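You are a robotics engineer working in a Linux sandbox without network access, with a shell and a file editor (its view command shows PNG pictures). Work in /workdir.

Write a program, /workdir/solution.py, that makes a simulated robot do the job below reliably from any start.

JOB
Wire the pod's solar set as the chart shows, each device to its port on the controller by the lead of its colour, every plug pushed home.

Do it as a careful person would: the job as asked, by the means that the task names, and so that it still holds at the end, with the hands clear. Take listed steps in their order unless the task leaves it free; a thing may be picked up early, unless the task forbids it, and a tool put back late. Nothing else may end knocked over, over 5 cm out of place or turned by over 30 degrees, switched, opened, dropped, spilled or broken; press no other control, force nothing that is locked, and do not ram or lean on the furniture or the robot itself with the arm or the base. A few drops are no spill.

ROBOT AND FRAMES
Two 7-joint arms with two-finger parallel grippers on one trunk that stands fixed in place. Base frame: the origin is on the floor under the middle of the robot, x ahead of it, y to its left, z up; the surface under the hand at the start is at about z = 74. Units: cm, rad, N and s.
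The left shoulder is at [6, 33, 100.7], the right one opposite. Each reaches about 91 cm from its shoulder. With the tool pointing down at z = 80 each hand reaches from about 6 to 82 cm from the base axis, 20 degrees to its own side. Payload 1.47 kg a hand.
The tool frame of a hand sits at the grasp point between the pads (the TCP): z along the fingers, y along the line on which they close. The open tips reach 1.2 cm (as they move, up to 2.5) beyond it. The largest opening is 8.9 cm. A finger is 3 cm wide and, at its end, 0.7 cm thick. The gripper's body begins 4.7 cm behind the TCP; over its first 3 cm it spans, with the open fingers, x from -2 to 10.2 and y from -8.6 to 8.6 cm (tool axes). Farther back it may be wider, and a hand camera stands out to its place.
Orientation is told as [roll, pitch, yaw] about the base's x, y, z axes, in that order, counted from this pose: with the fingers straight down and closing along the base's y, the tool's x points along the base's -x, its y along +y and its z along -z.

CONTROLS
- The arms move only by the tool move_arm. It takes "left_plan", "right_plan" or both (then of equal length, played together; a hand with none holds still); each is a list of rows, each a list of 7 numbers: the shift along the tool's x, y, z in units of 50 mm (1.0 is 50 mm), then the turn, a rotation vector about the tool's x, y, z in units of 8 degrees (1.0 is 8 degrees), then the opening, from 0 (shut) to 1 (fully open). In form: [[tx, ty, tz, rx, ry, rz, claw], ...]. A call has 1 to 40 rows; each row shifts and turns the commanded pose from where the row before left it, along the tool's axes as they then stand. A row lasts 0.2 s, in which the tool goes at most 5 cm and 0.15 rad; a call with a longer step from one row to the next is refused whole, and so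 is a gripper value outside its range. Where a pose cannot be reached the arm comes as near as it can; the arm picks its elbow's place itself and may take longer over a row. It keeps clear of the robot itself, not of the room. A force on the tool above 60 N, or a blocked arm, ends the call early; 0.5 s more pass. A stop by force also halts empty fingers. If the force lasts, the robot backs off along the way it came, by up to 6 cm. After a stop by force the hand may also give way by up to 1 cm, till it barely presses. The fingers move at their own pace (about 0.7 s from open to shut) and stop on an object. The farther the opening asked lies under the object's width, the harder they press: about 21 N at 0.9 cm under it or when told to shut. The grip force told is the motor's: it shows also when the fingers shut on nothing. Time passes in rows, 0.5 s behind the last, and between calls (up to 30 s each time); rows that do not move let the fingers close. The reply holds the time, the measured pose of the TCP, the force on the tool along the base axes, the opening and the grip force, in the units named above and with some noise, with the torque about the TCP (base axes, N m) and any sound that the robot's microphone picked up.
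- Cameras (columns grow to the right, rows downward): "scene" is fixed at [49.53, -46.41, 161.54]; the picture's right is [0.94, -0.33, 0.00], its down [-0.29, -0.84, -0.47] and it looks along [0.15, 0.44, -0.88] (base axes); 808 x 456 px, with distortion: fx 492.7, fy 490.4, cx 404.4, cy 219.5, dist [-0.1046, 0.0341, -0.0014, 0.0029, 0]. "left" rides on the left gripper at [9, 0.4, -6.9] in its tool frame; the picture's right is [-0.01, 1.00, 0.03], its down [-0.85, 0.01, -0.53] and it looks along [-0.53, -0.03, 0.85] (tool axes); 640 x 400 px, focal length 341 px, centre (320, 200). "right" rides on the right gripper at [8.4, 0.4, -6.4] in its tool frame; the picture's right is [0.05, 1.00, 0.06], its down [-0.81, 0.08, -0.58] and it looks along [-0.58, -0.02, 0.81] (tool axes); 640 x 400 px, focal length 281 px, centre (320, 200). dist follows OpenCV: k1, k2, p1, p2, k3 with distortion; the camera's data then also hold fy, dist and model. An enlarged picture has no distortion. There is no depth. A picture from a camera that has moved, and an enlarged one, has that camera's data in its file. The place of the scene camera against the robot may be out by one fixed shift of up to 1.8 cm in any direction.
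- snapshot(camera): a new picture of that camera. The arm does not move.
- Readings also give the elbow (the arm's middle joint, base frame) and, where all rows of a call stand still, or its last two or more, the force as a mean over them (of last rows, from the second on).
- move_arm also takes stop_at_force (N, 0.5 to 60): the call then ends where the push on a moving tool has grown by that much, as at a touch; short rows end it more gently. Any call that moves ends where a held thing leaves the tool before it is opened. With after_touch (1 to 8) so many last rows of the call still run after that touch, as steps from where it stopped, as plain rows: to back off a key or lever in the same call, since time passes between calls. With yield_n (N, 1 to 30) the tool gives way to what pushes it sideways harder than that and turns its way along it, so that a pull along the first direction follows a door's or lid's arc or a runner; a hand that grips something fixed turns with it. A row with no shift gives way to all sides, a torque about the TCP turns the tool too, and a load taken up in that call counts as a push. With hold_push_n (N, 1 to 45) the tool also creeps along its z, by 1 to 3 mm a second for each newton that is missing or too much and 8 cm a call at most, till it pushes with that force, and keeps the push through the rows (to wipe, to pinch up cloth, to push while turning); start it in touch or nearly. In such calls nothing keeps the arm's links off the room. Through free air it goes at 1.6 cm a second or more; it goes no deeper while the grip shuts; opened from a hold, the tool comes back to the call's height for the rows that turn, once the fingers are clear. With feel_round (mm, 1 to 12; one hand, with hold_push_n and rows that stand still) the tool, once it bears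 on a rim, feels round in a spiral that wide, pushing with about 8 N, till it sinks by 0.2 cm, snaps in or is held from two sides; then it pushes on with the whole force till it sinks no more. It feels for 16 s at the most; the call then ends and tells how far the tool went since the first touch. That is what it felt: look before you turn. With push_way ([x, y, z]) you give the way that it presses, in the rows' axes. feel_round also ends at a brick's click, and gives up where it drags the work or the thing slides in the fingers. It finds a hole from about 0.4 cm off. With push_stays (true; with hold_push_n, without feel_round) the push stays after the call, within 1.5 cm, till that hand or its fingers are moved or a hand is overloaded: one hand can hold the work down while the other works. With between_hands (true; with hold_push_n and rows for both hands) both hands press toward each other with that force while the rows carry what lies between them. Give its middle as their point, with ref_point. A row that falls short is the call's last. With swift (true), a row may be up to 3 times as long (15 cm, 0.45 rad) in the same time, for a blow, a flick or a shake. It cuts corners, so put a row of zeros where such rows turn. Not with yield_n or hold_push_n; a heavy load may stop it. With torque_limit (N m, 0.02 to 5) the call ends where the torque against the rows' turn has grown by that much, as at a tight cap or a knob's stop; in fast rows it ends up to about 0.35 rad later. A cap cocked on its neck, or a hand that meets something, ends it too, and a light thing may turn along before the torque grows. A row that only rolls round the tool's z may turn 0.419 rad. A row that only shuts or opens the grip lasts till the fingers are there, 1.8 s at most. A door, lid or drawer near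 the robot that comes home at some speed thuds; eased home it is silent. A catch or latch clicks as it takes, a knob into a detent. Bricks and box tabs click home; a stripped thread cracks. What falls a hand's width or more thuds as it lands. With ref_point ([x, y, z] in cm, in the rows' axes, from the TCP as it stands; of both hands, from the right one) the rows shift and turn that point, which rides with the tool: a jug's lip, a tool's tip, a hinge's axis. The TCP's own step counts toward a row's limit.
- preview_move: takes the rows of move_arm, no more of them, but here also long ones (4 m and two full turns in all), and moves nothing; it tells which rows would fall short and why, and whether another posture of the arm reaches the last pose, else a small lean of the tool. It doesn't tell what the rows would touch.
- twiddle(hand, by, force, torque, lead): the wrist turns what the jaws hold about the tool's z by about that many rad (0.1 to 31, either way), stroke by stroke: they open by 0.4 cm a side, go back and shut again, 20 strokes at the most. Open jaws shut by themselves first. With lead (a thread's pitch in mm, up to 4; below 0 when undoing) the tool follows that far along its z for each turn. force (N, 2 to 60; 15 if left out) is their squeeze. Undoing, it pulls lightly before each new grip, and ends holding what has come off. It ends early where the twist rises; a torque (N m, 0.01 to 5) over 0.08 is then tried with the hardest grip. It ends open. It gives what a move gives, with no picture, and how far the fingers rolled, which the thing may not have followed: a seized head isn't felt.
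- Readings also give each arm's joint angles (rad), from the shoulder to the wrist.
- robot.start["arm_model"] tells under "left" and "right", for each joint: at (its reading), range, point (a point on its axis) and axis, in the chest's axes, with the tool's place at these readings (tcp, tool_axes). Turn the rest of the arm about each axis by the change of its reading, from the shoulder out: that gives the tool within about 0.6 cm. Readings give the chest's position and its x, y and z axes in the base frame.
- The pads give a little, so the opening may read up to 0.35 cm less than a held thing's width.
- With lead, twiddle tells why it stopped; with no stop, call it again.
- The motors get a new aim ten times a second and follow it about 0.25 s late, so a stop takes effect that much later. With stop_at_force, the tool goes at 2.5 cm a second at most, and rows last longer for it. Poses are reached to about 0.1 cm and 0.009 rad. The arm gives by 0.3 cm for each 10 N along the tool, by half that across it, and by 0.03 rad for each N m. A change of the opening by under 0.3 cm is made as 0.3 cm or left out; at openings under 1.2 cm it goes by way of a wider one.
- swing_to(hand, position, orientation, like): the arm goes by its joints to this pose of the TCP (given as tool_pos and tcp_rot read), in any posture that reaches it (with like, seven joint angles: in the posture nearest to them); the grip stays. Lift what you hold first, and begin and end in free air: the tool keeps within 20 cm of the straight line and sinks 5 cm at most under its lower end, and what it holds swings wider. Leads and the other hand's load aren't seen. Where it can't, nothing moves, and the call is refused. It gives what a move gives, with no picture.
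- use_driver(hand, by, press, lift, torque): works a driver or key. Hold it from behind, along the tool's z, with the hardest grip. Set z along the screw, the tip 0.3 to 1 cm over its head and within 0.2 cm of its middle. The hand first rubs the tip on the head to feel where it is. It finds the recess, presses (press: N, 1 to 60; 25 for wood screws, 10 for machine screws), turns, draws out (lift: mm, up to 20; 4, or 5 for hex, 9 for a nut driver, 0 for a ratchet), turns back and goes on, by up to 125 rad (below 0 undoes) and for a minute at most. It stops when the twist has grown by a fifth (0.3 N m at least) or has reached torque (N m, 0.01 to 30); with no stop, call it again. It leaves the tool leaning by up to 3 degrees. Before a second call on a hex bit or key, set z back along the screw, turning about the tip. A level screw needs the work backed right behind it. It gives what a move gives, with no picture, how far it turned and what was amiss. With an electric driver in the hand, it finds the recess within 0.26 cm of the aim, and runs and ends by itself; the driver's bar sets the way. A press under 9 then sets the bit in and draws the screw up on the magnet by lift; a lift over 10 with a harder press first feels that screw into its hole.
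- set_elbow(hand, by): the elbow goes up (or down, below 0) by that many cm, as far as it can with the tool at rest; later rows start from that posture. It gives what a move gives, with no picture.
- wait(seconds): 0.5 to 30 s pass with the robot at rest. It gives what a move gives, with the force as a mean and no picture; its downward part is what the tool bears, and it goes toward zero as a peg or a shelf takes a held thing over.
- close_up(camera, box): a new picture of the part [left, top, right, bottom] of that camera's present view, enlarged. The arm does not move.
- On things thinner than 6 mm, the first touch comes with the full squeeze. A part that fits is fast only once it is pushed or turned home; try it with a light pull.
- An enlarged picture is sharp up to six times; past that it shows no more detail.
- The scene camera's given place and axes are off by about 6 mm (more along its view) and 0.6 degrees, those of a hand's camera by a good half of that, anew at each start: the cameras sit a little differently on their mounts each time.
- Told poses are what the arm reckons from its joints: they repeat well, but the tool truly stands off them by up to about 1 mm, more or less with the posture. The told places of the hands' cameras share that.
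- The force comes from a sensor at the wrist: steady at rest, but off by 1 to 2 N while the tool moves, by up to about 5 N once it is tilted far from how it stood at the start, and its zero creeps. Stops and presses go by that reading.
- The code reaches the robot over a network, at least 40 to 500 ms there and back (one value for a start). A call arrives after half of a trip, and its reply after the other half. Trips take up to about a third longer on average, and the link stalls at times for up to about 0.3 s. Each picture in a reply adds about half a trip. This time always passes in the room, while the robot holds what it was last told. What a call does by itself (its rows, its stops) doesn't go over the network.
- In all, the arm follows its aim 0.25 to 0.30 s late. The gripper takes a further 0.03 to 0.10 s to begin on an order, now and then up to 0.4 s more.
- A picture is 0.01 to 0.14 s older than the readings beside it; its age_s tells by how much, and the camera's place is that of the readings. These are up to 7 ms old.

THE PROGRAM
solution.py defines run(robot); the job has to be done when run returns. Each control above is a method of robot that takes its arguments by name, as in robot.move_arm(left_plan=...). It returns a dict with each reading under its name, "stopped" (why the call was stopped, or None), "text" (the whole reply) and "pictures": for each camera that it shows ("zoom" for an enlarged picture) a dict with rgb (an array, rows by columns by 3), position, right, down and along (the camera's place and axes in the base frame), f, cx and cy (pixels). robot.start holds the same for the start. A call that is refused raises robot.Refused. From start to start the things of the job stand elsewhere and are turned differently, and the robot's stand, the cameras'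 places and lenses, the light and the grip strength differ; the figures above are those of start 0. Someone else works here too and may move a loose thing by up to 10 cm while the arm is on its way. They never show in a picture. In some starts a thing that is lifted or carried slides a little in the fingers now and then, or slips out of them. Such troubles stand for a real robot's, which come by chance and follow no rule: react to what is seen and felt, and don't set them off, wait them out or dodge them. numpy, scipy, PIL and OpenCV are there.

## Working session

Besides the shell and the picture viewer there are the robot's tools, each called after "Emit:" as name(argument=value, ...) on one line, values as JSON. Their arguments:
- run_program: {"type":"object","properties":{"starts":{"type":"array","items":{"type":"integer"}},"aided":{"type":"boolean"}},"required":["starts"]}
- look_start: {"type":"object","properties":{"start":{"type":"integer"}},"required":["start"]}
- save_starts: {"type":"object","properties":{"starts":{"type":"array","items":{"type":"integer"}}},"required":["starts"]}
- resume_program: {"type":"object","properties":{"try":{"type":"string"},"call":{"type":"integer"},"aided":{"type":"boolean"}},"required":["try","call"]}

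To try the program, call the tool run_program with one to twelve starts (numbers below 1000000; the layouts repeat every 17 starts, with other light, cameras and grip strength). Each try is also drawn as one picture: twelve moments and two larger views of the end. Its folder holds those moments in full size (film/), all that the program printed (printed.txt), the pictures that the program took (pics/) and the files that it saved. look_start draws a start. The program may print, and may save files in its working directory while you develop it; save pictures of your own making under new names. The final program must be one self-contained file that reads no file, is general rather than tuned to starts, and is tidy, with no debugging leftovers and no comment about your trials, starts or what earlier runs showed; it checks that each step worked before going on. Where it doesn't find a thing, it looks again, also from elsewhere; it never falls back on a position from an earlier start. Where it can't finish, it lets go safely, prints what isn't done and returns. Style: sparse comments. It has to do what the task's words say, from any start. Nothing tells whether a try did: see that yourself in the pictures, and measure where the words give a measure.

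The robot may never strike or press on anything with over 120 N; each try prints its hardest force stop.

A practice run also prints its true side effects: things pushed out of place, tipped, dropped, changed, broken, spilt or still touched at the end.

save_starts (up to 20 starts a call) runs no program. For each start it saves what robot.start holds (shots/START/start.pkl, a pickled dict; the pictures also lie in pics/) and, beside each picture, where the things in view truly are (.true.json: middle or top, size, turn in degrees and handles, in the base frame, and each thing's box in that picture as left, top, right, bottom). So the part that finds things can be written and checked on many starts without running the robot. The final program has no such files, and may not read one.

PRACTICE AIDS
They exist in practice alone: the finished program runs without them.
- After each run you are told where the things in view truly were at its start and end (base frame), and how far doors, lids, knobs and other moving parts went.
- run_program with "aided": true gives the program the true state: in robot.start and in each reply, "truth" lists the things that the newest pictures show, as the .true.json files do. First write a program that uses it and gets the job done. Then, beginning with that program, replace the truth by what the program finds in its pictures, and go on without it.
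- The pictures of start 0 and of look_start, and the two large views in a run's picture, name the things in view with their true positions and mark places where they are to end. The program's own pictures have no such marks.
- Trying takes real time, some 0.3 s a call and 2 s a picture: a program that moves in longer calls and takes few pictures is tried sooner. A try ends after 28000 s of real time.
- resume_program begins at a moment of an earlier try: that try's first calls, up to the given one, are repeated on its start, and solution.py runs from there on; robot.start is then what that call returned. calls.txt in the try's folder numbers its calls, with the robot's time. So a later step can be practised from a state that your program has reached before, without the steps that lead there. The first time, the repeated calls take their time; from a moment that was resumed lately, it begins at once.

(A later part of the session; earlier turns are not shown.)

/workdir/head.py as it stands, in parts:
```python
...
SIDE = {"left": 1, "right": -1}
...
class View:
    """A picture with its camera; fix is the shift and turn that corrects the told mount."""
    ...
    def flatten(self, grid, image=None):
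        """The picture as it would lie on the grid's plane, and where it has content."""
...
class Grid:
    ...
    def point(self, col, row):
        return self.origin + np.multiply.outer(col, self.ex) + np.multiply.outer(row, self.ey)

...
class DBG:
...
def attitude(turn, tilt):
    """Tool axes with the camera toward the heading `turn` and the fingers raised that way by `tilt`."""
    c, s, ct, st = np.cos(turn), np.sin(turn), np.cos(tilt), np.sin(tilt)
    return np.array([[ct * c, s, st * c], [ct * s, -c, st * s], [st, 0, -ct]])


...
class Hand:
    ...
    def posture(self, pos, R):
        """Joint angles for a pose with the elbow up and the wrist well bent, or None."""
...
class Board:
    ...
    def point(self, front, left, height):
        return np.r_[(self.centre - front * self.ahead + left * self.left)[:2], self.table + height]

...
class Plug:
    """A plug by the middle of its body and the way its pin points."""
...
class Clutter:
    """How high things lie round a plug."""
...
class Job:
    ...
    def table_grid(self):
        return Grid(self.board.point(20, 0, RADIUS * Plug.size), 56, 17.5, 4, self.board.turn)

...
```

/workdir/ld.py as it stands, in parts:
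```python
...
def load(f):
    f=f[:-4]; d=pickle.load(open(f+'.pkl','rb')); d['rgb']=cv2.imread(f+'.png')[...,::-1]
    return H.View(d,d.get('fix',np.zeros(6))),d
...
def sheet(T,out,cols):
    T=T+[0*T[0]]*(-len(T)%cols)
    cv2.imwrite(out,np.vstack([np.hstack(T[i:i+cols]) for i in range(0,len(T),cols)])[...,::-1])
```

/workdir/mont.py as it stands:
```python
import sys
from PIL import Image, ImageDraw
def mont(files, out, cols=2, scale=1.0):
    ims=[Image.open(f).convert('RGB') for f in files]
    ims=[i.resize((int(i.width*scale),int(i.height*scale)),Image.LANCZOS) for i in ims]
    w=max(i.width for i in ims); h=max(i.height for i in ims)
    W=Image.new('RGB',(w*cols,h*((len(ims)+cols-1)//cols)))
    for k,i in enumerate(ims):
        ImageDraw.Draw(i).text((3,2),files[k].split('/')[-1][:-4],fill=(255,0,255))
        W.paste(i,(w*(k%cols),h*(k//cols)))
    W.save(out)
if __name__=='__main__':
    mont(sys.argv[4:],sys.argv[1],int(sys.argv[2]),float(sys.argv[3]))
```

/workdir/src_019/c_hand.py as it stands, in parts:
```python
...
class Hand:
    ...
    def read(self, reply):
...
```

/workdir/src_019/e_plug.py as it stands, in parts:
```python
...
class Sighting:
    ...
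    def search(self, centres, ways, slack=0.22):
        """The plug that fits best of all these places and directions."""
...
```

```bash
cd /workdir && python3 mont.py v/a.png 6 0.4 runs/015_start34/p0419*png runs/015_start34/p0422*png runs/016_start107/p0094*png runs/016_start107/p0097*png runs/019_start119/p0512*png runs/019_start119/p0515*png runs/015_start36/p029[369]*png runs/015_start36/p0719*png runs/015_start36/p072[25]*png runs/015_start37/p0149*png runs/015_start37/p015[25]*png runs/015_start37/p020[69]*png runs/015_start37/p0212*png runs/015_start44/p059[147]*png runs/015_start49/p009[69]*png runs/015_start49/p0102*png
```

```text
(no output)
```

View /workdir/v/a.png

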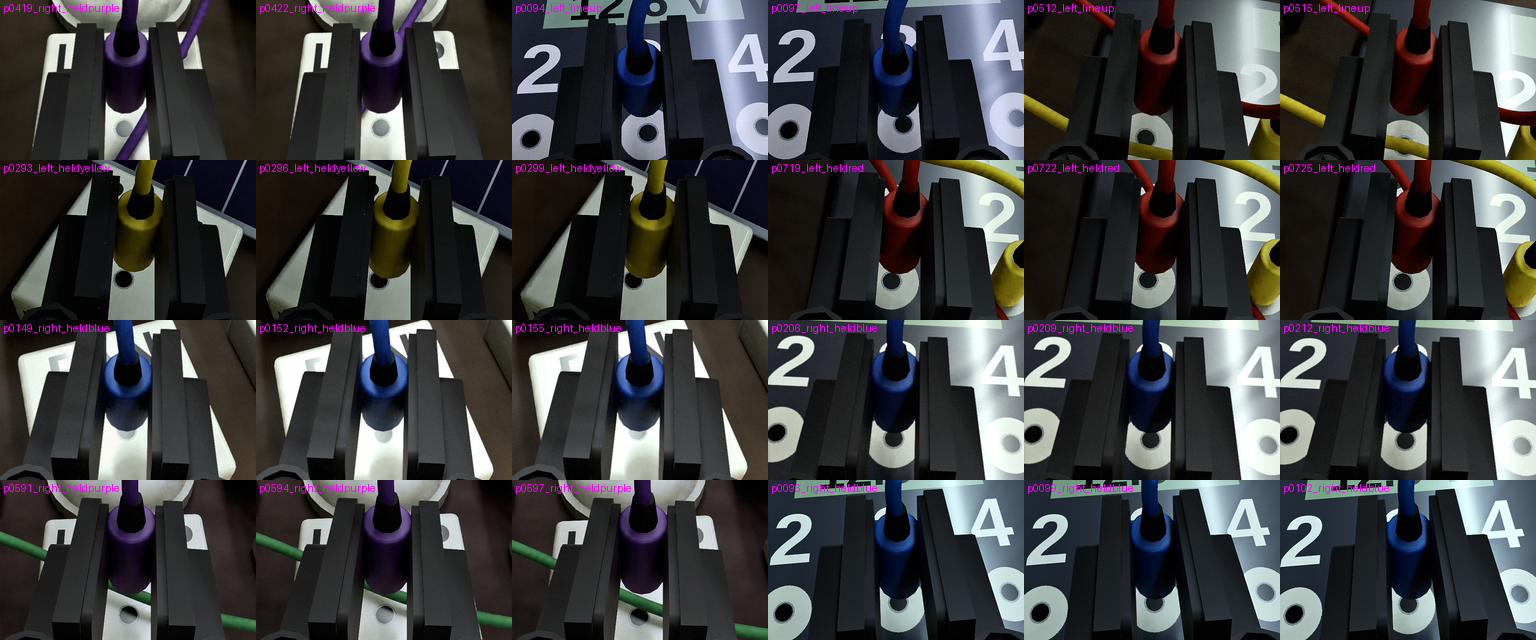

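```bash
cd /workdir && cat > t_gap.py <<'E'
import glob,re,numpy as np
A=[];B=[];C=[];D=[]
for f in sorted(glob.glob('runs/01[69]_*/log.txt')):
    snapped=False;n=0;inp=False
    for l in open(f):
        if 'HELD' in l: snapped=False;n=0;inp=True
        if 'heard' in l and 'snap' in l: snapped=True
        if 'DONE' in l: inp=False
        m=re.search(r'STAND (\d) ([\d.]+) gap (\S+)',l)
        if m:
            g=float(m[3]);n+=1
            (D if not inp else A if (snapped and n==1) else B if snapped else C).append((g,float(m[2]),f[5:-8],l[:5]))
for name,X in (('snapped first',A),('after push',B),('unsnapped',C),('far',D)):
    g=np.array([x[0] for x in X]); print(name,len(g),np.percentile(g,[0,5,25,50,75,95,100]).round(2)); print('   ',sorted(X)[-4:], sorted(X)[:3])
E
python3 t_gap.py
```

```text
snapped first 188 [-0.15 -0.05 -0.    0.04  0.07  0.14  0.31]
    [(0.16, 0.98, '019_start128', '[289]'), (0.2, 1.0, '019_start121', '[415]'), (0.2, 1.0, '019_start132', '[251]'), (0.31, 0.98, '019_start132', '[426]')] [(-0.15, 0.98, '019_start128', '[513]'), (-0.09, 0.98, '019_start130', '[219]'), (-0.08, 1.0, '019_start130', '[120]')]
after push 147 [-0.08 -0.05 -0.01  0.02  0.05  0.08  0.4 ]
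    [(0.1, 0.95, '019_start129', '[378]'), (0.12, 0.98, '016_start109', '[175]'), (0.17, 1.0, '019_start132', '[444]'), (0.4, 0.85, '019_start119', '[540]')] [(-0.08, 1.0, '019_start120', '[139]'), (-0.08, 1.0, '019_start130', '[499]'), (-0.07, 1.0, '019_start122', '[609]')]
unsnapped 55 [0.16 0.26 0.37 0.4  0.44 0.54 0.65]
    [(0.52, 1.0, '016_start105', '[488]'), (0.59, 0.97, '019_start129', '[366]'), (0.61, 1.0, '016_start105', '[317]'), (0.65, 0.98, '016_start112', '[331]')] [(0.16, 1.0, '019_start131', '[429]'), (0.24, 1.0, '019_start130', '[486]'), (0.25, 1.0, '016_start114', '[212]')]
far 242 [-0.17 -0.08 -0.03  0.    0.05  0.11  0.64]
    [(0.19, 1.0, '019_start119', '[711]'), (0.21, 1.0, '019_start119', '[701]'), (0.64, 0.34, '019_start122', '[389]'), (0.64, 0.36, '019_start122', '[320]')] [(-0.17, 1.0, '016_start114', '[466]'), (-0.16, 1.0, '019_start131', '[547]'), (-0.11, 0.91, '019_start122', '[661]')]
```

```bash
cd /workdir && cat > off.py <<'E'
import pickle,types,os
import numpy as np
def fake(mod,name='right',s=0):
    mod.DBG.say=staticmethod(lambda *a:None)
    st=pickle.load(open(f'/workdir/shots/{s}/start.pkl','rb'))
    return mod.Hand(types.SimpleNamespace(start=st,snapshot=lambda **k:st),name)
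E
cat > t_insp.py <<'E'
import head,off,glob,pickle,numpy as np
from head import *
H=[off.fake(head,n) for n in SIDE]
seen={}
for f in sorted(glob.glob('runs/01[2-9]_*/sockets.pkl')):
    n=int(f.split('start')[1].split('/')[0]); b=Board(pickle.load(open(f,'rb')))
    row=[]
    for h in H:
        for out in (4,24):
            row.append(''.join('.x'[h.posture(b.point(13,out*h.side,13.5),attitude((0.015*out+e)*h.side,0.85)) is None] for e in (0,0.2,0.4,-0.2)))
    seen.setdefault(n%17,[]).append((n,b.centre.round(0),round(np.degrees(b.turn)),row))
for k in sorted(seen):
    print(k,*seen[k][0]); 
    for s in seen[k][1:]:
        if s[3]!=seen[k][0][3]: print('   ',*s)
E
python3 t_insp.py
```

```text
0 34 [69.  0. 78.] -4 ['....', '...x', '....', '....']
1 103 [67.  3. 77.] 1 ['....', '...x', '....', '....']
2 36 [67. -4. 78.] -6 ['....', '....', '....', '...x']
3 37 [67. -7. 77.] 0 ['....', '....', '...x', '...x']
4 38 [72.  1. 78.] -5 ['...x', '...x', '....', '....']
5 107 [65.  7. 78.] -1 ['...x', '...x', '....', '....']
6 108 [66. -9. 78.] -4 ['....', '....', '...x', '...x']
7 41 [64. -3. 78.] 0 ['....', '....', '....', '...x']
8 42 [71.  1. 77.] 5 ['....', '....', '....', '...x']
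9 43 [65.  2. 77.] 2 ['....', '...x', '....', '....']
10 44 [68.  2. 77.] 0 ['....', '...x', '....', '....']
11 96 [71. -5. 77.] 3 ['....', '....', '...x', '...x']
12 46 [68. -5. 77.] -4 ['....', '....', '....', '...x']
13 47 [72. -9. 78.] -3 ['....', '....', '...x', '...x']
14 116 [71.  3. 78.] 2 ['...x', '...x', '....', '....']
15 49 [ 68. -13.  78.] -3 ['....', '....', '...x', 'x..x']
16 50 [64.  2. 79.] 1 ['....', '...x', '....', '....']
```

```bash
cd /workdir && K="HINT|LAND|DONE|SETBACK|ANEW|PLAN|CLOSE|heard" ./sm 019_start122 240 470; ls runs/019_start122/ | grep scene | grep png | awk -F_ '{n=substr($1,2)+0; if(n>250&&n<470) print}'
```

```text
[245] DONE yellow 1
[252] HINT green [54.5 16.02 73.68] 0.79 1.00
[253] HINT green [57.21 -30.11 73.68] 0.77 1.00
[256] CLOSE green [57.23 -30.46 73.62] [0.21 -0.98 -0.01] 0.94 front 10.1
[256] PLAN right 9 0
[260] LAND [55.46 -9.17 73.68]
[277] > heard: snap
[291] DONE green 9
[327] ANEW
[330] > heard: pop
[330] LAND [43.43 -14.87 73.68]
[346] > heard: snap
[359] DONE green 9
[377] HINT green [60.22 -20.96 73.68] 0.39 0.32
[396] ANEW
[399] > heard: pop
[399] LAND [43.43 -14.87 73.68]
[415] > heard: snap
[428] DONE green 9
[435] HINT green [50.84 -9.24 73.68] 0.81 0.99
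[438] CLOSE green [50.75 -9.18 73.6 ] [-0.38 0.92 0. ] 0.97 front 16.7
[438] PLAN right 3 0
[456] > heard: snap
[470] DONE green 3
p0262_scene_hoist.png
p0264_scene_over.png
p0292_scene_done.png
p0332_scene_hoist.png
p0334_scene_over.png
p0360_scene_done.png
p0401_scene_hoist.png
p0403_scene_over.png
p0429_scene_done.png
```

```bash
cd /workdir && d=runs/019_start122; python3 mont.py v/a.png 2 0.95 $d/p0262_scene*png $d/p0264_scene*png $d/p0292_scene*png $d/p0360_scene*png $d/p0403_scene*png $d/p0429_scene*png
```

```text
(no output)
```

View /workdir/v/a.png

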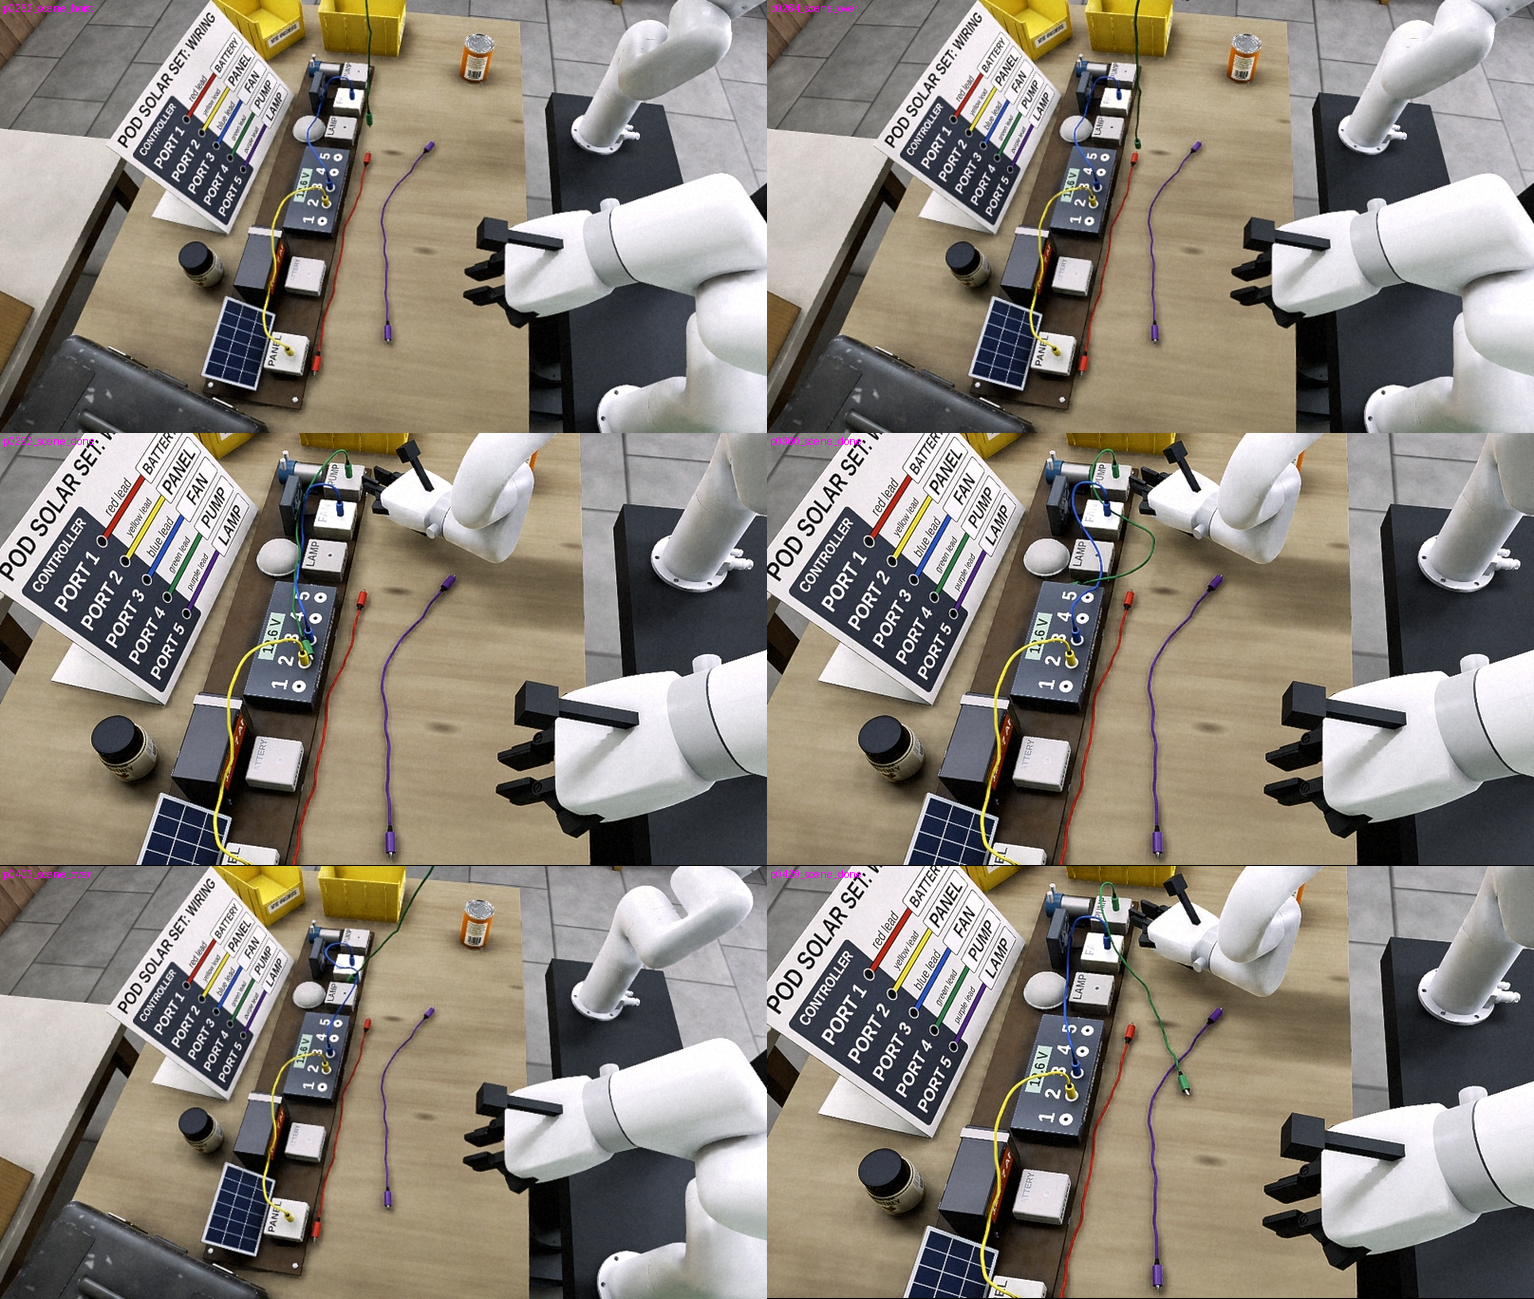

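```bash
cd /workdir && cat > t_land.py <<'E'
import glob,re,sys,numpy as np,pickle
np.set_printoptions(precision=1,suppress=True,linewidth=200)
vec=lambda s:np.array([float(v) for v in s.split()])
rows=[]
for f in sorted(glob.glob('runs/%s_*/log.txt'%sys.argv[1])):
    S=pickle.load(open(f.replace('log.txt','sockets.pkl'),'rb'))
    L=open(f).read().split('\n')
    for i,l in enumerate(L):
        if ' LAND ' in l:
            spot=vec(re.search(r'LAND \[(.*?)\]',l)[1])
            P=[m for m in (re.match(r'\[\d+\] +([LR]) \[(.*?)\]',x) for x in L[i-1:i+14]) if m][:4]
            before=[m for m in (re.match(r'\[\d+\] +([LR]) \[(.*?)\]',x) for x in L[i-4:i]) if m][-1]
            P=[m for m in (re.match(r'\[\d+\] +([LR]) \[(.*?)\]',x) for x in L[i:i+14]) if m][:3]
            done=next((j for j in range(i,len(L)) if 'DONE' in L[j] or 'SETBACK' in L[j]),None)
            if done is None or 'SETBACK' in L[done]: continue
            h=next((x for x in L[done:] if ('HINT' in x and x.split()[-1]!='None' and float(x.split()[-1])>0.55) or 'ANEW' in x),None)
            over=vec(P[1][2])
            got=vec(re.search(r'HINT \w+ \[(.*?)\]',h)[1]) if 'HINT' in h else np.full(3,np.nan)
            k=int(L[done].split()[-1])
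            rows.append((f[5:-8],k,P[0][1],vec(before[2])[:2],vec(P[0][2])[:2],over[:2],spot[:2],(got-over)[:2],(got-spot)[:2],round(S[2,0]-got[0],1)))
for r in sorted(rows,key=lambda r:r[1]):
    if len(sys.argv)>2 or not abs(r[8][0])<5: print(*r)
for k in range(5,10):
    E=np.array([r[8] for r in rows if r[1]==k]);O=np.array([r[7] for r in rows if r[1]==k]); print(k,len(E),'err',np.nanmean(E,0),np.nanstd(E,0),'from over',np.nanmean(O,0),np.nanstd(O,0),'front',np.nanpercentile([r[9] for r in rows if r[1]==k],[0,10,50,90,100]))
E
python3 t_land.py '01[69]'
```

```text
019_start119 1 R [ 53.8 -24.9] [ 53.6 -24.7] [ 41.8 -21.3] [ 43.1 -21.4] [8.4 2.3] [7.2 2.4] 18.6
016_start105 5 L [54.4  9.8] [53.8  9.5] [41.7  0.9] [43.5  1.2] [11.5  4.7] [9.7 4.5] 14.2
016_start118 5 L [41.3 24.8] [46.  24.7] [42.   8.4] [41.7  8.5] [8.  0.7] [8.3 0.7] 14.4
019_start120 5 L [48.2 14.6] [48.  14.7] [44.9  6.4] [50.   6.3] [11.2  1.1] [6.1 1.3] 10.7
019_start122 5 L [54.5  9.5] [54.   9.3] [42.  1.] [43.5  1.1] [ 7.5 -1.8] [ 6.1 -1.9] 17.9
016_start104 6 L [ 52.8 -11.6] [52.7 -5.8] [42.  -6.8] [42.1 -7.9] [8.4 1.4] [8.2 2.5] 16.3
016_start105 6 L [ 54.4 -17.4] [54.1 -5.8] [42.  -6.8] [43.4 -7.8] [ 7.6 -0.8] [6.1 0.2] 17.9
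016_start108 6 L [55.2 19.1] [53.9 19.1] [41.9 -7. ] [42.5 -7.8] [7.3 0.4] [6.6 1.2] 17.3
016_start109 6 L [50.6 28.4] [50.8 28.4] [42.4 -2.8] [39.7 -2.9] [8.9 1.8] [11.6  1.9] 12.4
016_start112 6 L [52.6 33. ] [52.5 29.9] [41.9 -5.8] [43.4 -5.8] [7.8 2. ] [6.3 2.1] 17.7
016_start114 6 L [57.3 24.1] [53.9 23.9] [41.9 -7.2] [44.2 -8. ] [9.  0.7] [6.8 1.5] 17.5
016_start118 6 L [50.6 33.2] [50.2 30.1] [41.6 -5.6] [40.5 -5.8] [7.7 2.1] [8.8 2.3] 15.0
019_start119 6 L [58.2 32.4] [53.8 30.2] [41.9 -4.8] [44.3 -5. ] [8.3 1.6] [5.9 1.8] 18.6
019_start121 6 L [ 52.8 -11.5] [52.6 -6. ] [41.9 -7. ] [42.1 -7.9] [8.1 1.1] [7.9 2. ] 16.6
019_start122 6 L [54.6 24.2] [54. 24.] [42.2 -7.3] [43.5 -7.9] [ 6.6 -0.9] [ 5.3 -0.3] 18.7
019_start125 6 L [55.3 19.2] [54.1 19.2] [42.1 -7. ] [42.5 -8. ] [7.7 0.7] [7.3 1.7] 16.7
019_start128 6 L [50.7 29.8] [50.7 29.6] [42.1 -6.3] [40.9 -6.1] [8.3 2. ] [9.5 1.8] 14.2
019_start129 6 L [52.2 32.9] [52.2 29.8] [41.9 -6.1] [43.5 -5.9] [10.1 -0.6] [ 8.5 -0.8] 15.4
019_start131 6 L [57.3 24.6] [53.7 24.7] [41.6 -6.9] [44.2 -8. ] [9.4 0.1] [6.8 1.2] 17.5
019_start134 6 L [54.7 21.6] [54.1 21.5] [42.1 -7.2] [45.1 -7.8] [9.  3.7] [6.  4.4] 17.0
016_start103 7 R [ 43.7 -21.6] [ 45.9 -21.5] [41.9  7.1] [42.8  7.8] [ 6.7 -6.4] [ 5.9 -7.1] 18.2
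016_start104 7 R [ 42.5 -25.4] [ 46.1 -25.3] [42.   7.2] [43.8  8. ] [ 7.8 -1.3] [ 6.  -2.1] 16.8
016_start107 7 R [45.7  0.8] [46.1  0.6] [42.1  6.9] [40.9  8.1] [ 8.  -0.9] [ 9.2 -2. ] 14.8
016_start109 7 R [ 37.7 -14.2] [ 46.  -14.2] [42.   6.9] [39.7  7.4] [ 7.  -0.2] [ 9.3 -0.6] 14.7
016_start110 7 R [52.  -3.5] [52.  -3.5] [41.9  6.8] [45.9  8. ] [9.2 0. ] [ 5.3 -1.2] 19.4
016_start112 7 R [ 54.5 -11.7] [ 54.  -11.6] [42.   7.2] [43.3  8. ] [ 7.6 -0.2] [ 6.4 -1. ] 17.7
016_start118 7 R [47.2 -1.9] [46.8 -1.9] [41.7  7. ] [40.2  8. ] [ 7.6 -0. ] [ 9.1 -1. ] 15.0
019_start119 7 R [ 49.9 -21.5] [ 50.  -21.4] [42.   7.2] [45.3  8. ] [ 8.6 -2.4] [ 5.2 -3.2] 18.3
019_start120 7 R [ 43.9 -22. ] [ 45.8 -22.2] [41.8  6.9] [42.8  7.9] [7.7 3.8] [6.8 2.8] 17.3
019_start122 7 R [ 47.3 -23.1] [ 47.2 -23. ] [41.9  3.4] [43.5  3.4] [7.1 1. ] [5.6 1. ] 18.4
019_start125 7 R [ 53.  -16.7] [ 53.  -16.9] [42.   2.5] [43.2  2.8] [ 7.9 -5.1] [ 6.6 -5.3] 16.6
019_start128 7 R [ 46.8 -12. ] [ 46.7 -11.9] [41.8  7.1] [40.4  7.9] [8.1 0.2] [ 9.5 -0.6] 14.7
019_start129 7 R [ 54.4 -11.3] [ 54.  -11.4] [42.1  7.1] [43.3  7.8] [7.7 0.2] [ 6.5 -0.5] 17.6
019_start134 7 R [ 46.1 -31.8] [ 46.2 -30.1] [41.9 -1.9] [44.7 -1.8] [ 8.1 -0.2] [ 5.3 -0.3] 18.0
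016_start103 8 R [ 54.4 -27.6] [ 54.  -27.3] [42.   3.6] [42.9  3.3] [8. 1.] [7.1 1.4] 16.9
016_start105 8 R [54.5 -1.1] [53.9 -1. ] [42. -6.] [43.5 -6.1] [ 7.8 -1.4] [ 6.4 -1.3] 17.6
016_start107 8 R [ 48.5 -27. ] [ 48.7 -27. ] [42.2  7.1] [40.9  7.8] [ 9.  -1.2] [10.2 -1.9] 13.7
016_start108 8 R [53.3 -6.7] [53.2 -6.5] [41.9 -7.1] [42.6 -7.1] [ 8.3 -0.3] [ 7.6 -0.3] 16.3
016_start109 8 R [ 50.8 -32.7] [ 50.9 -30. ] [42.1 -2.1] [39.7 -2.1] [7.9 1.9] [10.3  1.9] 13.7
016_start114 8 R [ 53.6 -31.9] [ 53.5 -29.9] [41.8 -2.9] [44.3 -3. ] [10.  -0.8] [ 7.5 -0.8] 16.6
016_start118 8 R [ 52.  -30.1] [ 52.1 -30.1] [42.   1.9] [40.3  2. ] [ 8.6 -0.3] [10.4 -0.4] 13.7
019_start119 8 R [ 53.2 -32.6] [ 53. -30.] [42.  3.] [45.  3.] [ 9.3 -2.5] [ 6.3 -2.5] 17.5
019_start120 8 R [ 54.4 -27.9] [ 53.8 -28.1] [41.8  3.2] [42.9  3.4] [7.8 1.7] [6.7 1.5] 17.3
019_start122 8 R [54.5 -1.6] [54.  -1.6] [42.1 -6.1] [43.5 -6.1] [ 8.1 -1.2] [ 6.8 -1.3] 17.2
019_start125 8 R [53.6 -6.3] [53.5 -6.3] [42.  -6.9] [42.6 -7. ] [ 7.1 -0.5] [ 6.4 -0.4] 17.5
019_start129 8 R [ 54.7 -30.2] [ 54.1 -30.1] [42.1  3.5] [45.1  3.6] [11.  -1.5] [ 8.  -1.7] 14.3
019_start131 8 R [ 53.7 -31.9] [ 53.7 -29.9] [42.  -3.4] [44.5 -3.5] [10.2 -1.4] [ 7.6 -1.3] 16.4
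019_start134 8 R [ 53.4 -41.7] [ 53.2 -29.9] [ 41.8 -11.2] [ 44.2 -11.3] [ 8.1 -0.3] [ 5.8 -0.3] 18.1
016_start104 9 R [ 52.  -18.9] [ 52.  -18.6] [49.5 -4.9] [54.5 -5.2] [11.6  2. ] [6.6 2.3] 5.6
019_start122 9 R [ 54.4 -29.7] [ 54.  -29.6] [50.6 -9.2] [55.5 -9.2] [nan nan] [nan nan] nan
019_start122 9 R [ 65.9 -43. ] [ 54. -30.] [ 41.9 -14.9] [ 43.4 -14.9] [nan nan] [nan nan] nan
019_start122 9 R [ 65.9 -42.9] [ 54. -30.] [ 41.9 -14.9] [ 43.4 -14.9] [9.  5.7] [7.4 5.6] 16.6
5 23 err [4.1 0. ] [1.8 1.5] from over [8.5 0. ] [1.  1.5] front [ 8.1  8.5 10.7 18.4 19.4]
6 24 err [5.8 1.3] [2.5 1.3] from over [8.1 0.7] [0.8 1.4] front [12.4 13.4 17.1 20.1 21.6]
7 23 err [ 5.6 -1.4] [2.2 2.5] from over [ 7.6 -0.9] [1.1 2.5] front [14.7 14.8 18.2 21.5 23.1]
8 24 err [ 5.6 -0.5] [2.7 1.1] from over [ 8.3 -0.5] [1.1 1.1] front [11.8 12.5 16.5 19.5 20.8]
9 26 err [3.2 0.5] [1.5 1.8] from over [8.  0.4] [1.3 1.8] front [ 5.6  7.8 10.4 14.4 16.6]
```

```bash
cd /workdir && K="LAND|DONE|SETBACK|ANEW|PLAN|CLOSE|TUG|TOUCH" ./sm 019_start119 0 500 | cut -c1-110
```

```text
[54] CLOSE blue [53.08 -33.39 74.7 ] [-0.25 -0.97 -0.01] 0.97 front 13.1
[54] PLAN right 8 0
[56] TOUCH [0.02 0.11 -0.03]
[58] LAND [44.95 3.01 74.72]
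[91] DONE blue 8
[102] CLOSE blue [51.29 0.47 74.69] [-0.91 0.41 0.01] 0.98 front 17.5
[102] PLAN left 2 0
[104] TOUCH [-0.05 0.02 0.02]
[136] DONE blue 2
[147] CLOSE yellow [58.57 11.52 74.99] [0.81 0.57 0.14] 0.93 front 11.1
[147] PLAN left 5 crowded 0
[147] TUG [0. 0. 1.89] 1.9 roll 0.00 [-0.44 3.01 -0.27]
[158] CLOSE yellow [58.12 14.49 75.02] [0.58 0.8 0.14] 0.96 front 11.7
[160] CLOSE yellow [58.17 14.52 75.03] [0.58 0.8 0.15] 0.93 front 11.7
[160] PLAN left 5 crowded 0
[160] TUG [0. 0. 1.85] 1.9 roll 0.00 [-0.11 2.52 -0.31]
[171] CLOSE yellow [57.77 17.09 74.78] [0.54 0.84 0.03] 0.98 front 12.3
[171] PLAN left 5 crowded 0
[173] TOUCH [0.05 -0.01 0.3 ]
[173] SETBACK something lies under the fingers
[184] CLOSE yellow [57.78 17.07 74.78] [0.54 0.84 0.03] 0.99 front 12.3
[184] PLAN left 5 crowded 1
[184] TUG [-1. -0. 2.1] 1.9 roll 0.00 [1.68 1.88 -0.06]
[195] CLOSE yellow [59.31 19.09 74.98] [0.47 0.87 0.1 ] 0.95 front 10.9
[195] PLAN left 5 crowded 1
[195] TUG [-1. -0. 1.9] 1.9 roll 0.00 [2.92 3.15 -0.26]
[206] CLOSE yellow [62.06 22.28 74.77] [0.45 0.9 0.02] 0.94 front 8.4
[206] PLAN left 5 crowded 1
[208] TOUCH [0.06 -0.02 0.34]
[208] SETBACK something lies under the fingers
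[219] CLOSE yellow [53.76 -23.12 74.86] [0.36 -0.93 -0.1 ] 0.90 front 13.2
[219] PLAN right 1 2
[219] TUG [1. -0. 2.02] 1.9 roll 0.00 [0.77 -2.43 -0.14]
[230] CLOSE yellow [54.57 -25.67 74.7 ] [0.37 -0.93 0. ] 0.92 front 12.2
[230] PLAN right 1 2
[232] TOUCH [0.02 0.1 -0.04]
[234] LAND [43.06 -21.41 74.72]
[269] DONE yellow 1
[279] CLOSE yellow [50.12 -19.22 74.78] [-0.83 -0.56 -0.03] 0.92 front 17.1
[279] PLAN right 5 unchosen crowded 0
[279] TUG [-1.8 0. 2.1] 1.9 roll 0.00 [-4. 24.4 -0.06]
[293] CLOSE yellow [43.71 5.69 74.71] [-0.99 0.14 0.01] 0.93 front 25.4
[295] CLOSE yellow [43.64 5.66 74.7 ] [-0.99 0.13 0.02] 0.97 front 25.5
[295] PLAN left 5 0
[297] TOUCH [0. 0.12 0.04]
[329] DONE yellow 5
[340] CLOSE green [55.44 -11.87 74.7 ] [-0.11 -0.99 -0.01] 0.94 front 12.4
[340] PLAN right 9 crowded 0
[340] TUG [0. 0. 2.17] 1.9 roll 0.00 [-2.6 0.23 0.01]
[351] CLOSE green [52.78 -11.74 74.67] [-0.15 -0.99 -0.02] 0.95 front 15.1
[351] PLAN right 9 0
[353] TOUCH [0.03 0.11 -0.04]
[355] LAND [52.86 -1.61 74.72]
[386] DONE green 9
[396] CLOSE green [55.3 -0.54 74.66] [-0.66 0.75 -0.02] 0.99 front 13.4
[396] PLAN right 3 0
[398] TOUCH [0.04 -0. -0.06]
[429] DONE green 3
[440] CLOSE red [66.72 38.12 74.67] [0.4 0.92 0.02] 0.98 front 5.0
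[440] PLAN left 6 crowded outlying 0
[440] TUG [-0. 0.01 2.2 ] 1.9 roll -0.28 [-3.95 -5.64 0.04]
[451] CLOSE red [62.73 32.72 74.62] [0.61 0.79 0.01] 0.99 front 8.6
[453] CLOSE red [62.74 32.72 74.63] [0.61 0.79 0.01] 0.99 front 8.5
[453] PLAN left 6 0
[455] TOUCH [0.01 0.01 0.04]
[457] LAND [44.33 -4.96 74.72]
[492] DONE red 6
```

```bash
cd /workdir && d=runs/019_start119; ls $d/p01[34]*png; python3 mont.py v/a.png 3 0.8 $(ls $d/p01[34]*left_looseplugs.png | tail -1) $d/p0147*png $d/p0160*png $d/p0171*png $d/p0195*png $d/p0206*png
```

```text
runs/019_start119/p0136_left_standing.png
runs/019_start119/p0137_scene_done.png
runs/019_start119/p0141_left_looseplugs.png
runs/019_start119/p0142_right_looseplugs.png
runs/019_start119/p0143_right_examine.png
runs/019_start119/p0144_left_examine.png
runs/019_start119/p0147_left_lookclosely.png
```

View /workdir/v/a.png

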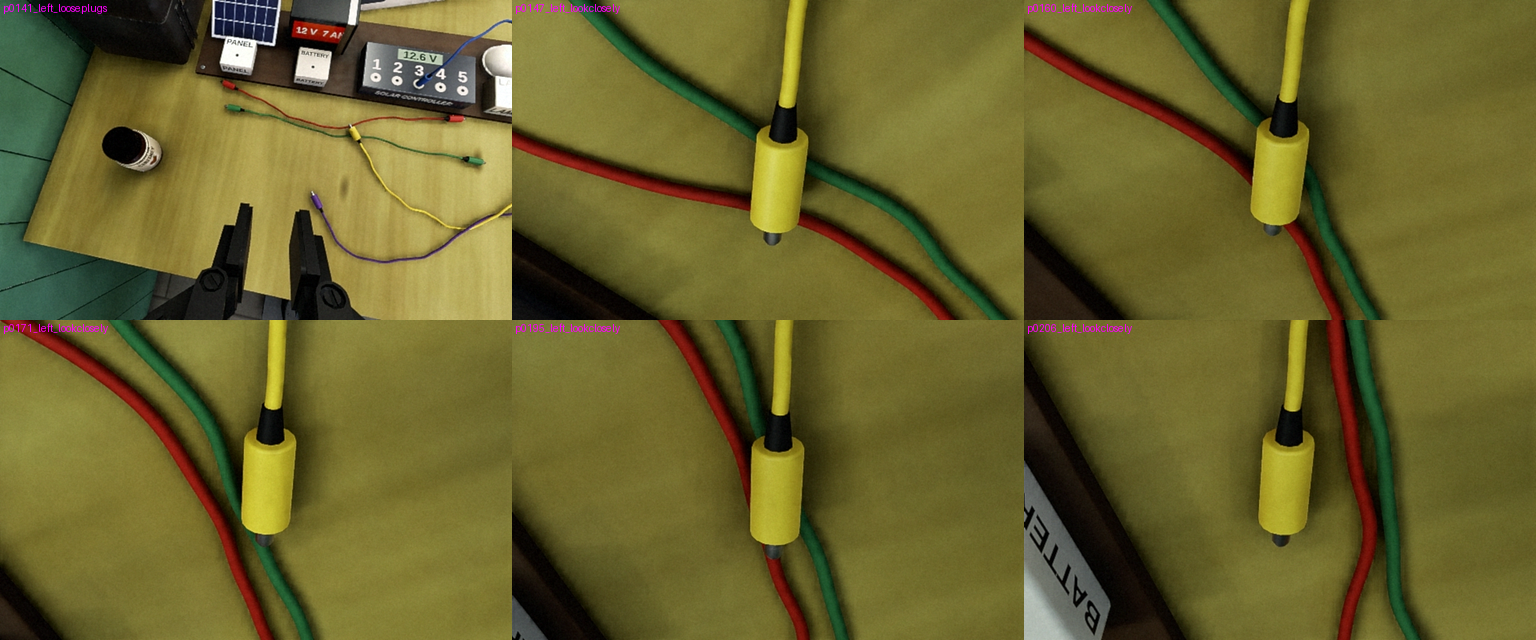

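```bash
cd /workdir && cat ld.py; cat > t_room.py <<'E'
import head,off,sys,pickle,cv2,numpy as np
from head import *
head.DBG.say=staticmethod(lambda *a:None)
def load(f):
    d=pickle.load(open(f+'.pkl','rb')); d['rgb']=cv2.imread(f+'.png')[...,::-1].copy(); return View(d,d['fix'])
d='runs/019_start119/'
J=Job.__new__(Job); J.board=Board(pickle.load(open(d+'sockets.pkl','rb'))); Plug.size=J.board.size
J.overviews=[load(d+'p0141_left_looseplugs'),load(d+'p0142_right_looseplugs')]
plug=Plug('yellow',np.array([58.57,11.52,74.99]),np.array([.81,.57,.14]))
g=J.table_grid(); c=Clutter(J.board,J.overviews,plug,g)
ims=[v.flatten(g)[0][...,::-1] for v in J.overviews]
ims.append(np.dstack([c.others*255,c.seen*100,c.heights*190]).astype(np.uint8))
cv2.imwrite('v/a.png',cv2.resize(np.vstack(ims),None,fx=2.5,fy=2.5))
E
python3 t_room.py
```

```text
import pickle,cv2,numpy as np
import head as H
def load(f):
    f=f[:-4]; d=pickle.load(open(f+'.pkl','rb')); d['rgb']=cv2.imread(f+'.png')[...,::-1]
    return H.View(d,d.get('fix',np.zeros(6))),d
def draw(im,v,p,s=None,col=(0,255,255)):
    for u in H.outline(v,p.centre,p.way,0.0): cv2.circle(im,tuple(int(round(a*16)) for a in u),20,col,-1,cv2.LINE_AA,4)
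def true_plugs(T):
    o=[]
    for t in T:
        if t['name'].endswith(' plug'):
            col=t['name'].split()[0]; c=np.array(t['centre']); L=[t for t in T if t['name']==col+' lead']
            if not L: continue
            e=min(L[0]['corners'],key=lambda e:np.linalg.norm(e-c)); o.append(H.Plug(col,c,c-e))
    return o
def sheet(T,out,cols):
    T=T+[0*T[0]]*(-len(T)%cols)
    cv2.imwrite(out,np.vstack([np.hstack(T[i:i+cols]) for i in range(0,len(T),cols)])[...,::-1])
```

View /workdir/v/a.png

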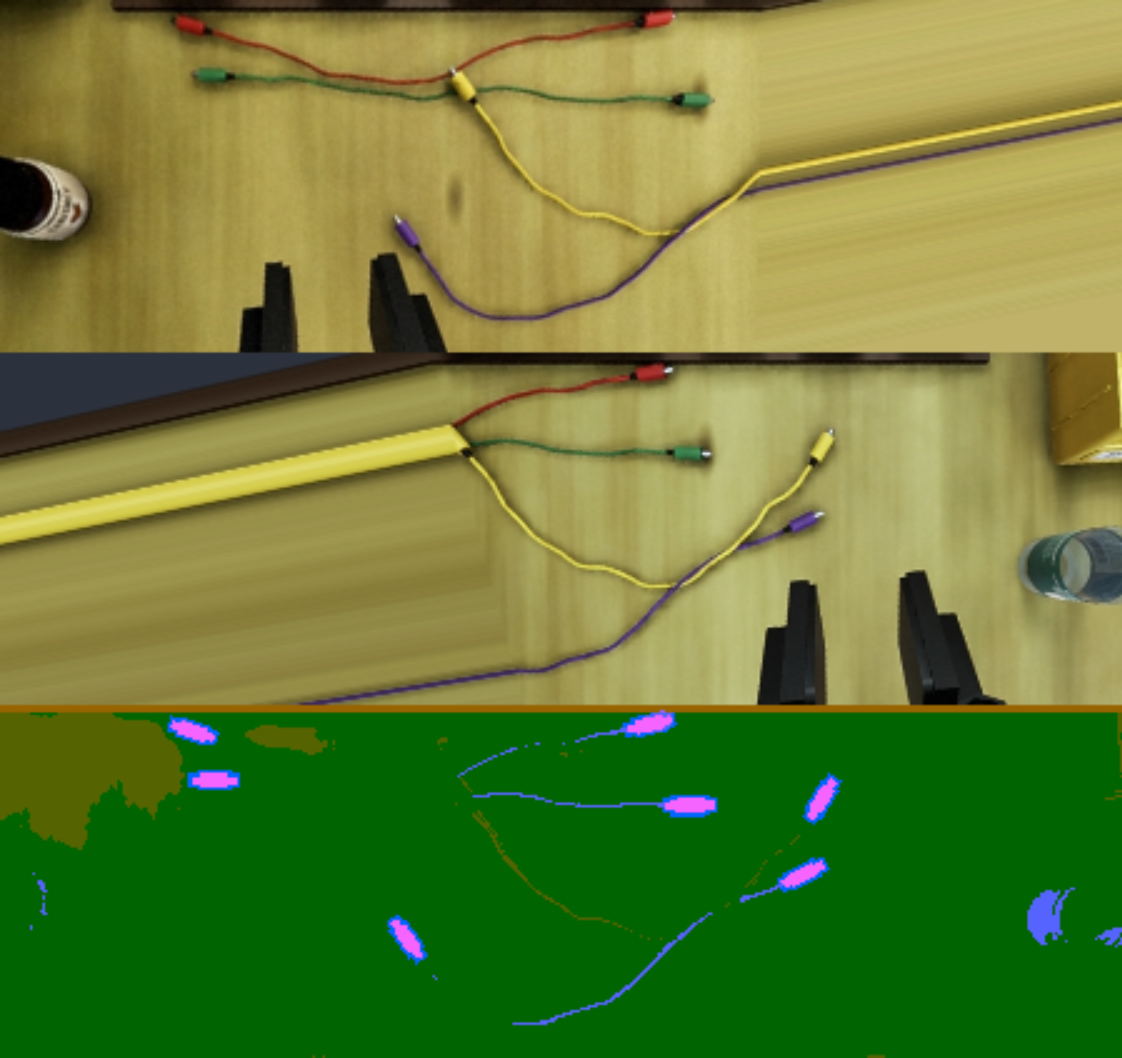

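```bash
cd /workdir && cat > t_room.py <<'E'
import head,sys,pickle,cv2,glob,numpy as np,ld
from head import *
T=[]
for d in sorted(glob.glob('runs/01[69]_*/')):
    J=Job.__new__(Job); J.board=Board(pickle.load(open(d+'sockets.pkl','rb')))
    V=[ld.load(f)[0] for f in sorted(glob.glob(d+'*looseplugs.png'))[:2]]
    g=J.table_grid(); im=np.zeros(g.shape+(3,),np.uint8); taken=np.zeros(g.shape,bool)
    for v in V:
        image,seen=v.flatten(g); im[seen]=image[seen]
        taken|=seen&(np.abs(np.log((image+20.0)/(cv2.medianBlur(image,21)+20.0))).max(2)>float(sys.argv[1]))
    im[taken]=(0,255,255); T.append(im)
ld.sheet(T,'v/a.png',3)
E
python3 t_room.py 0.28
```

```text
(no output)
```

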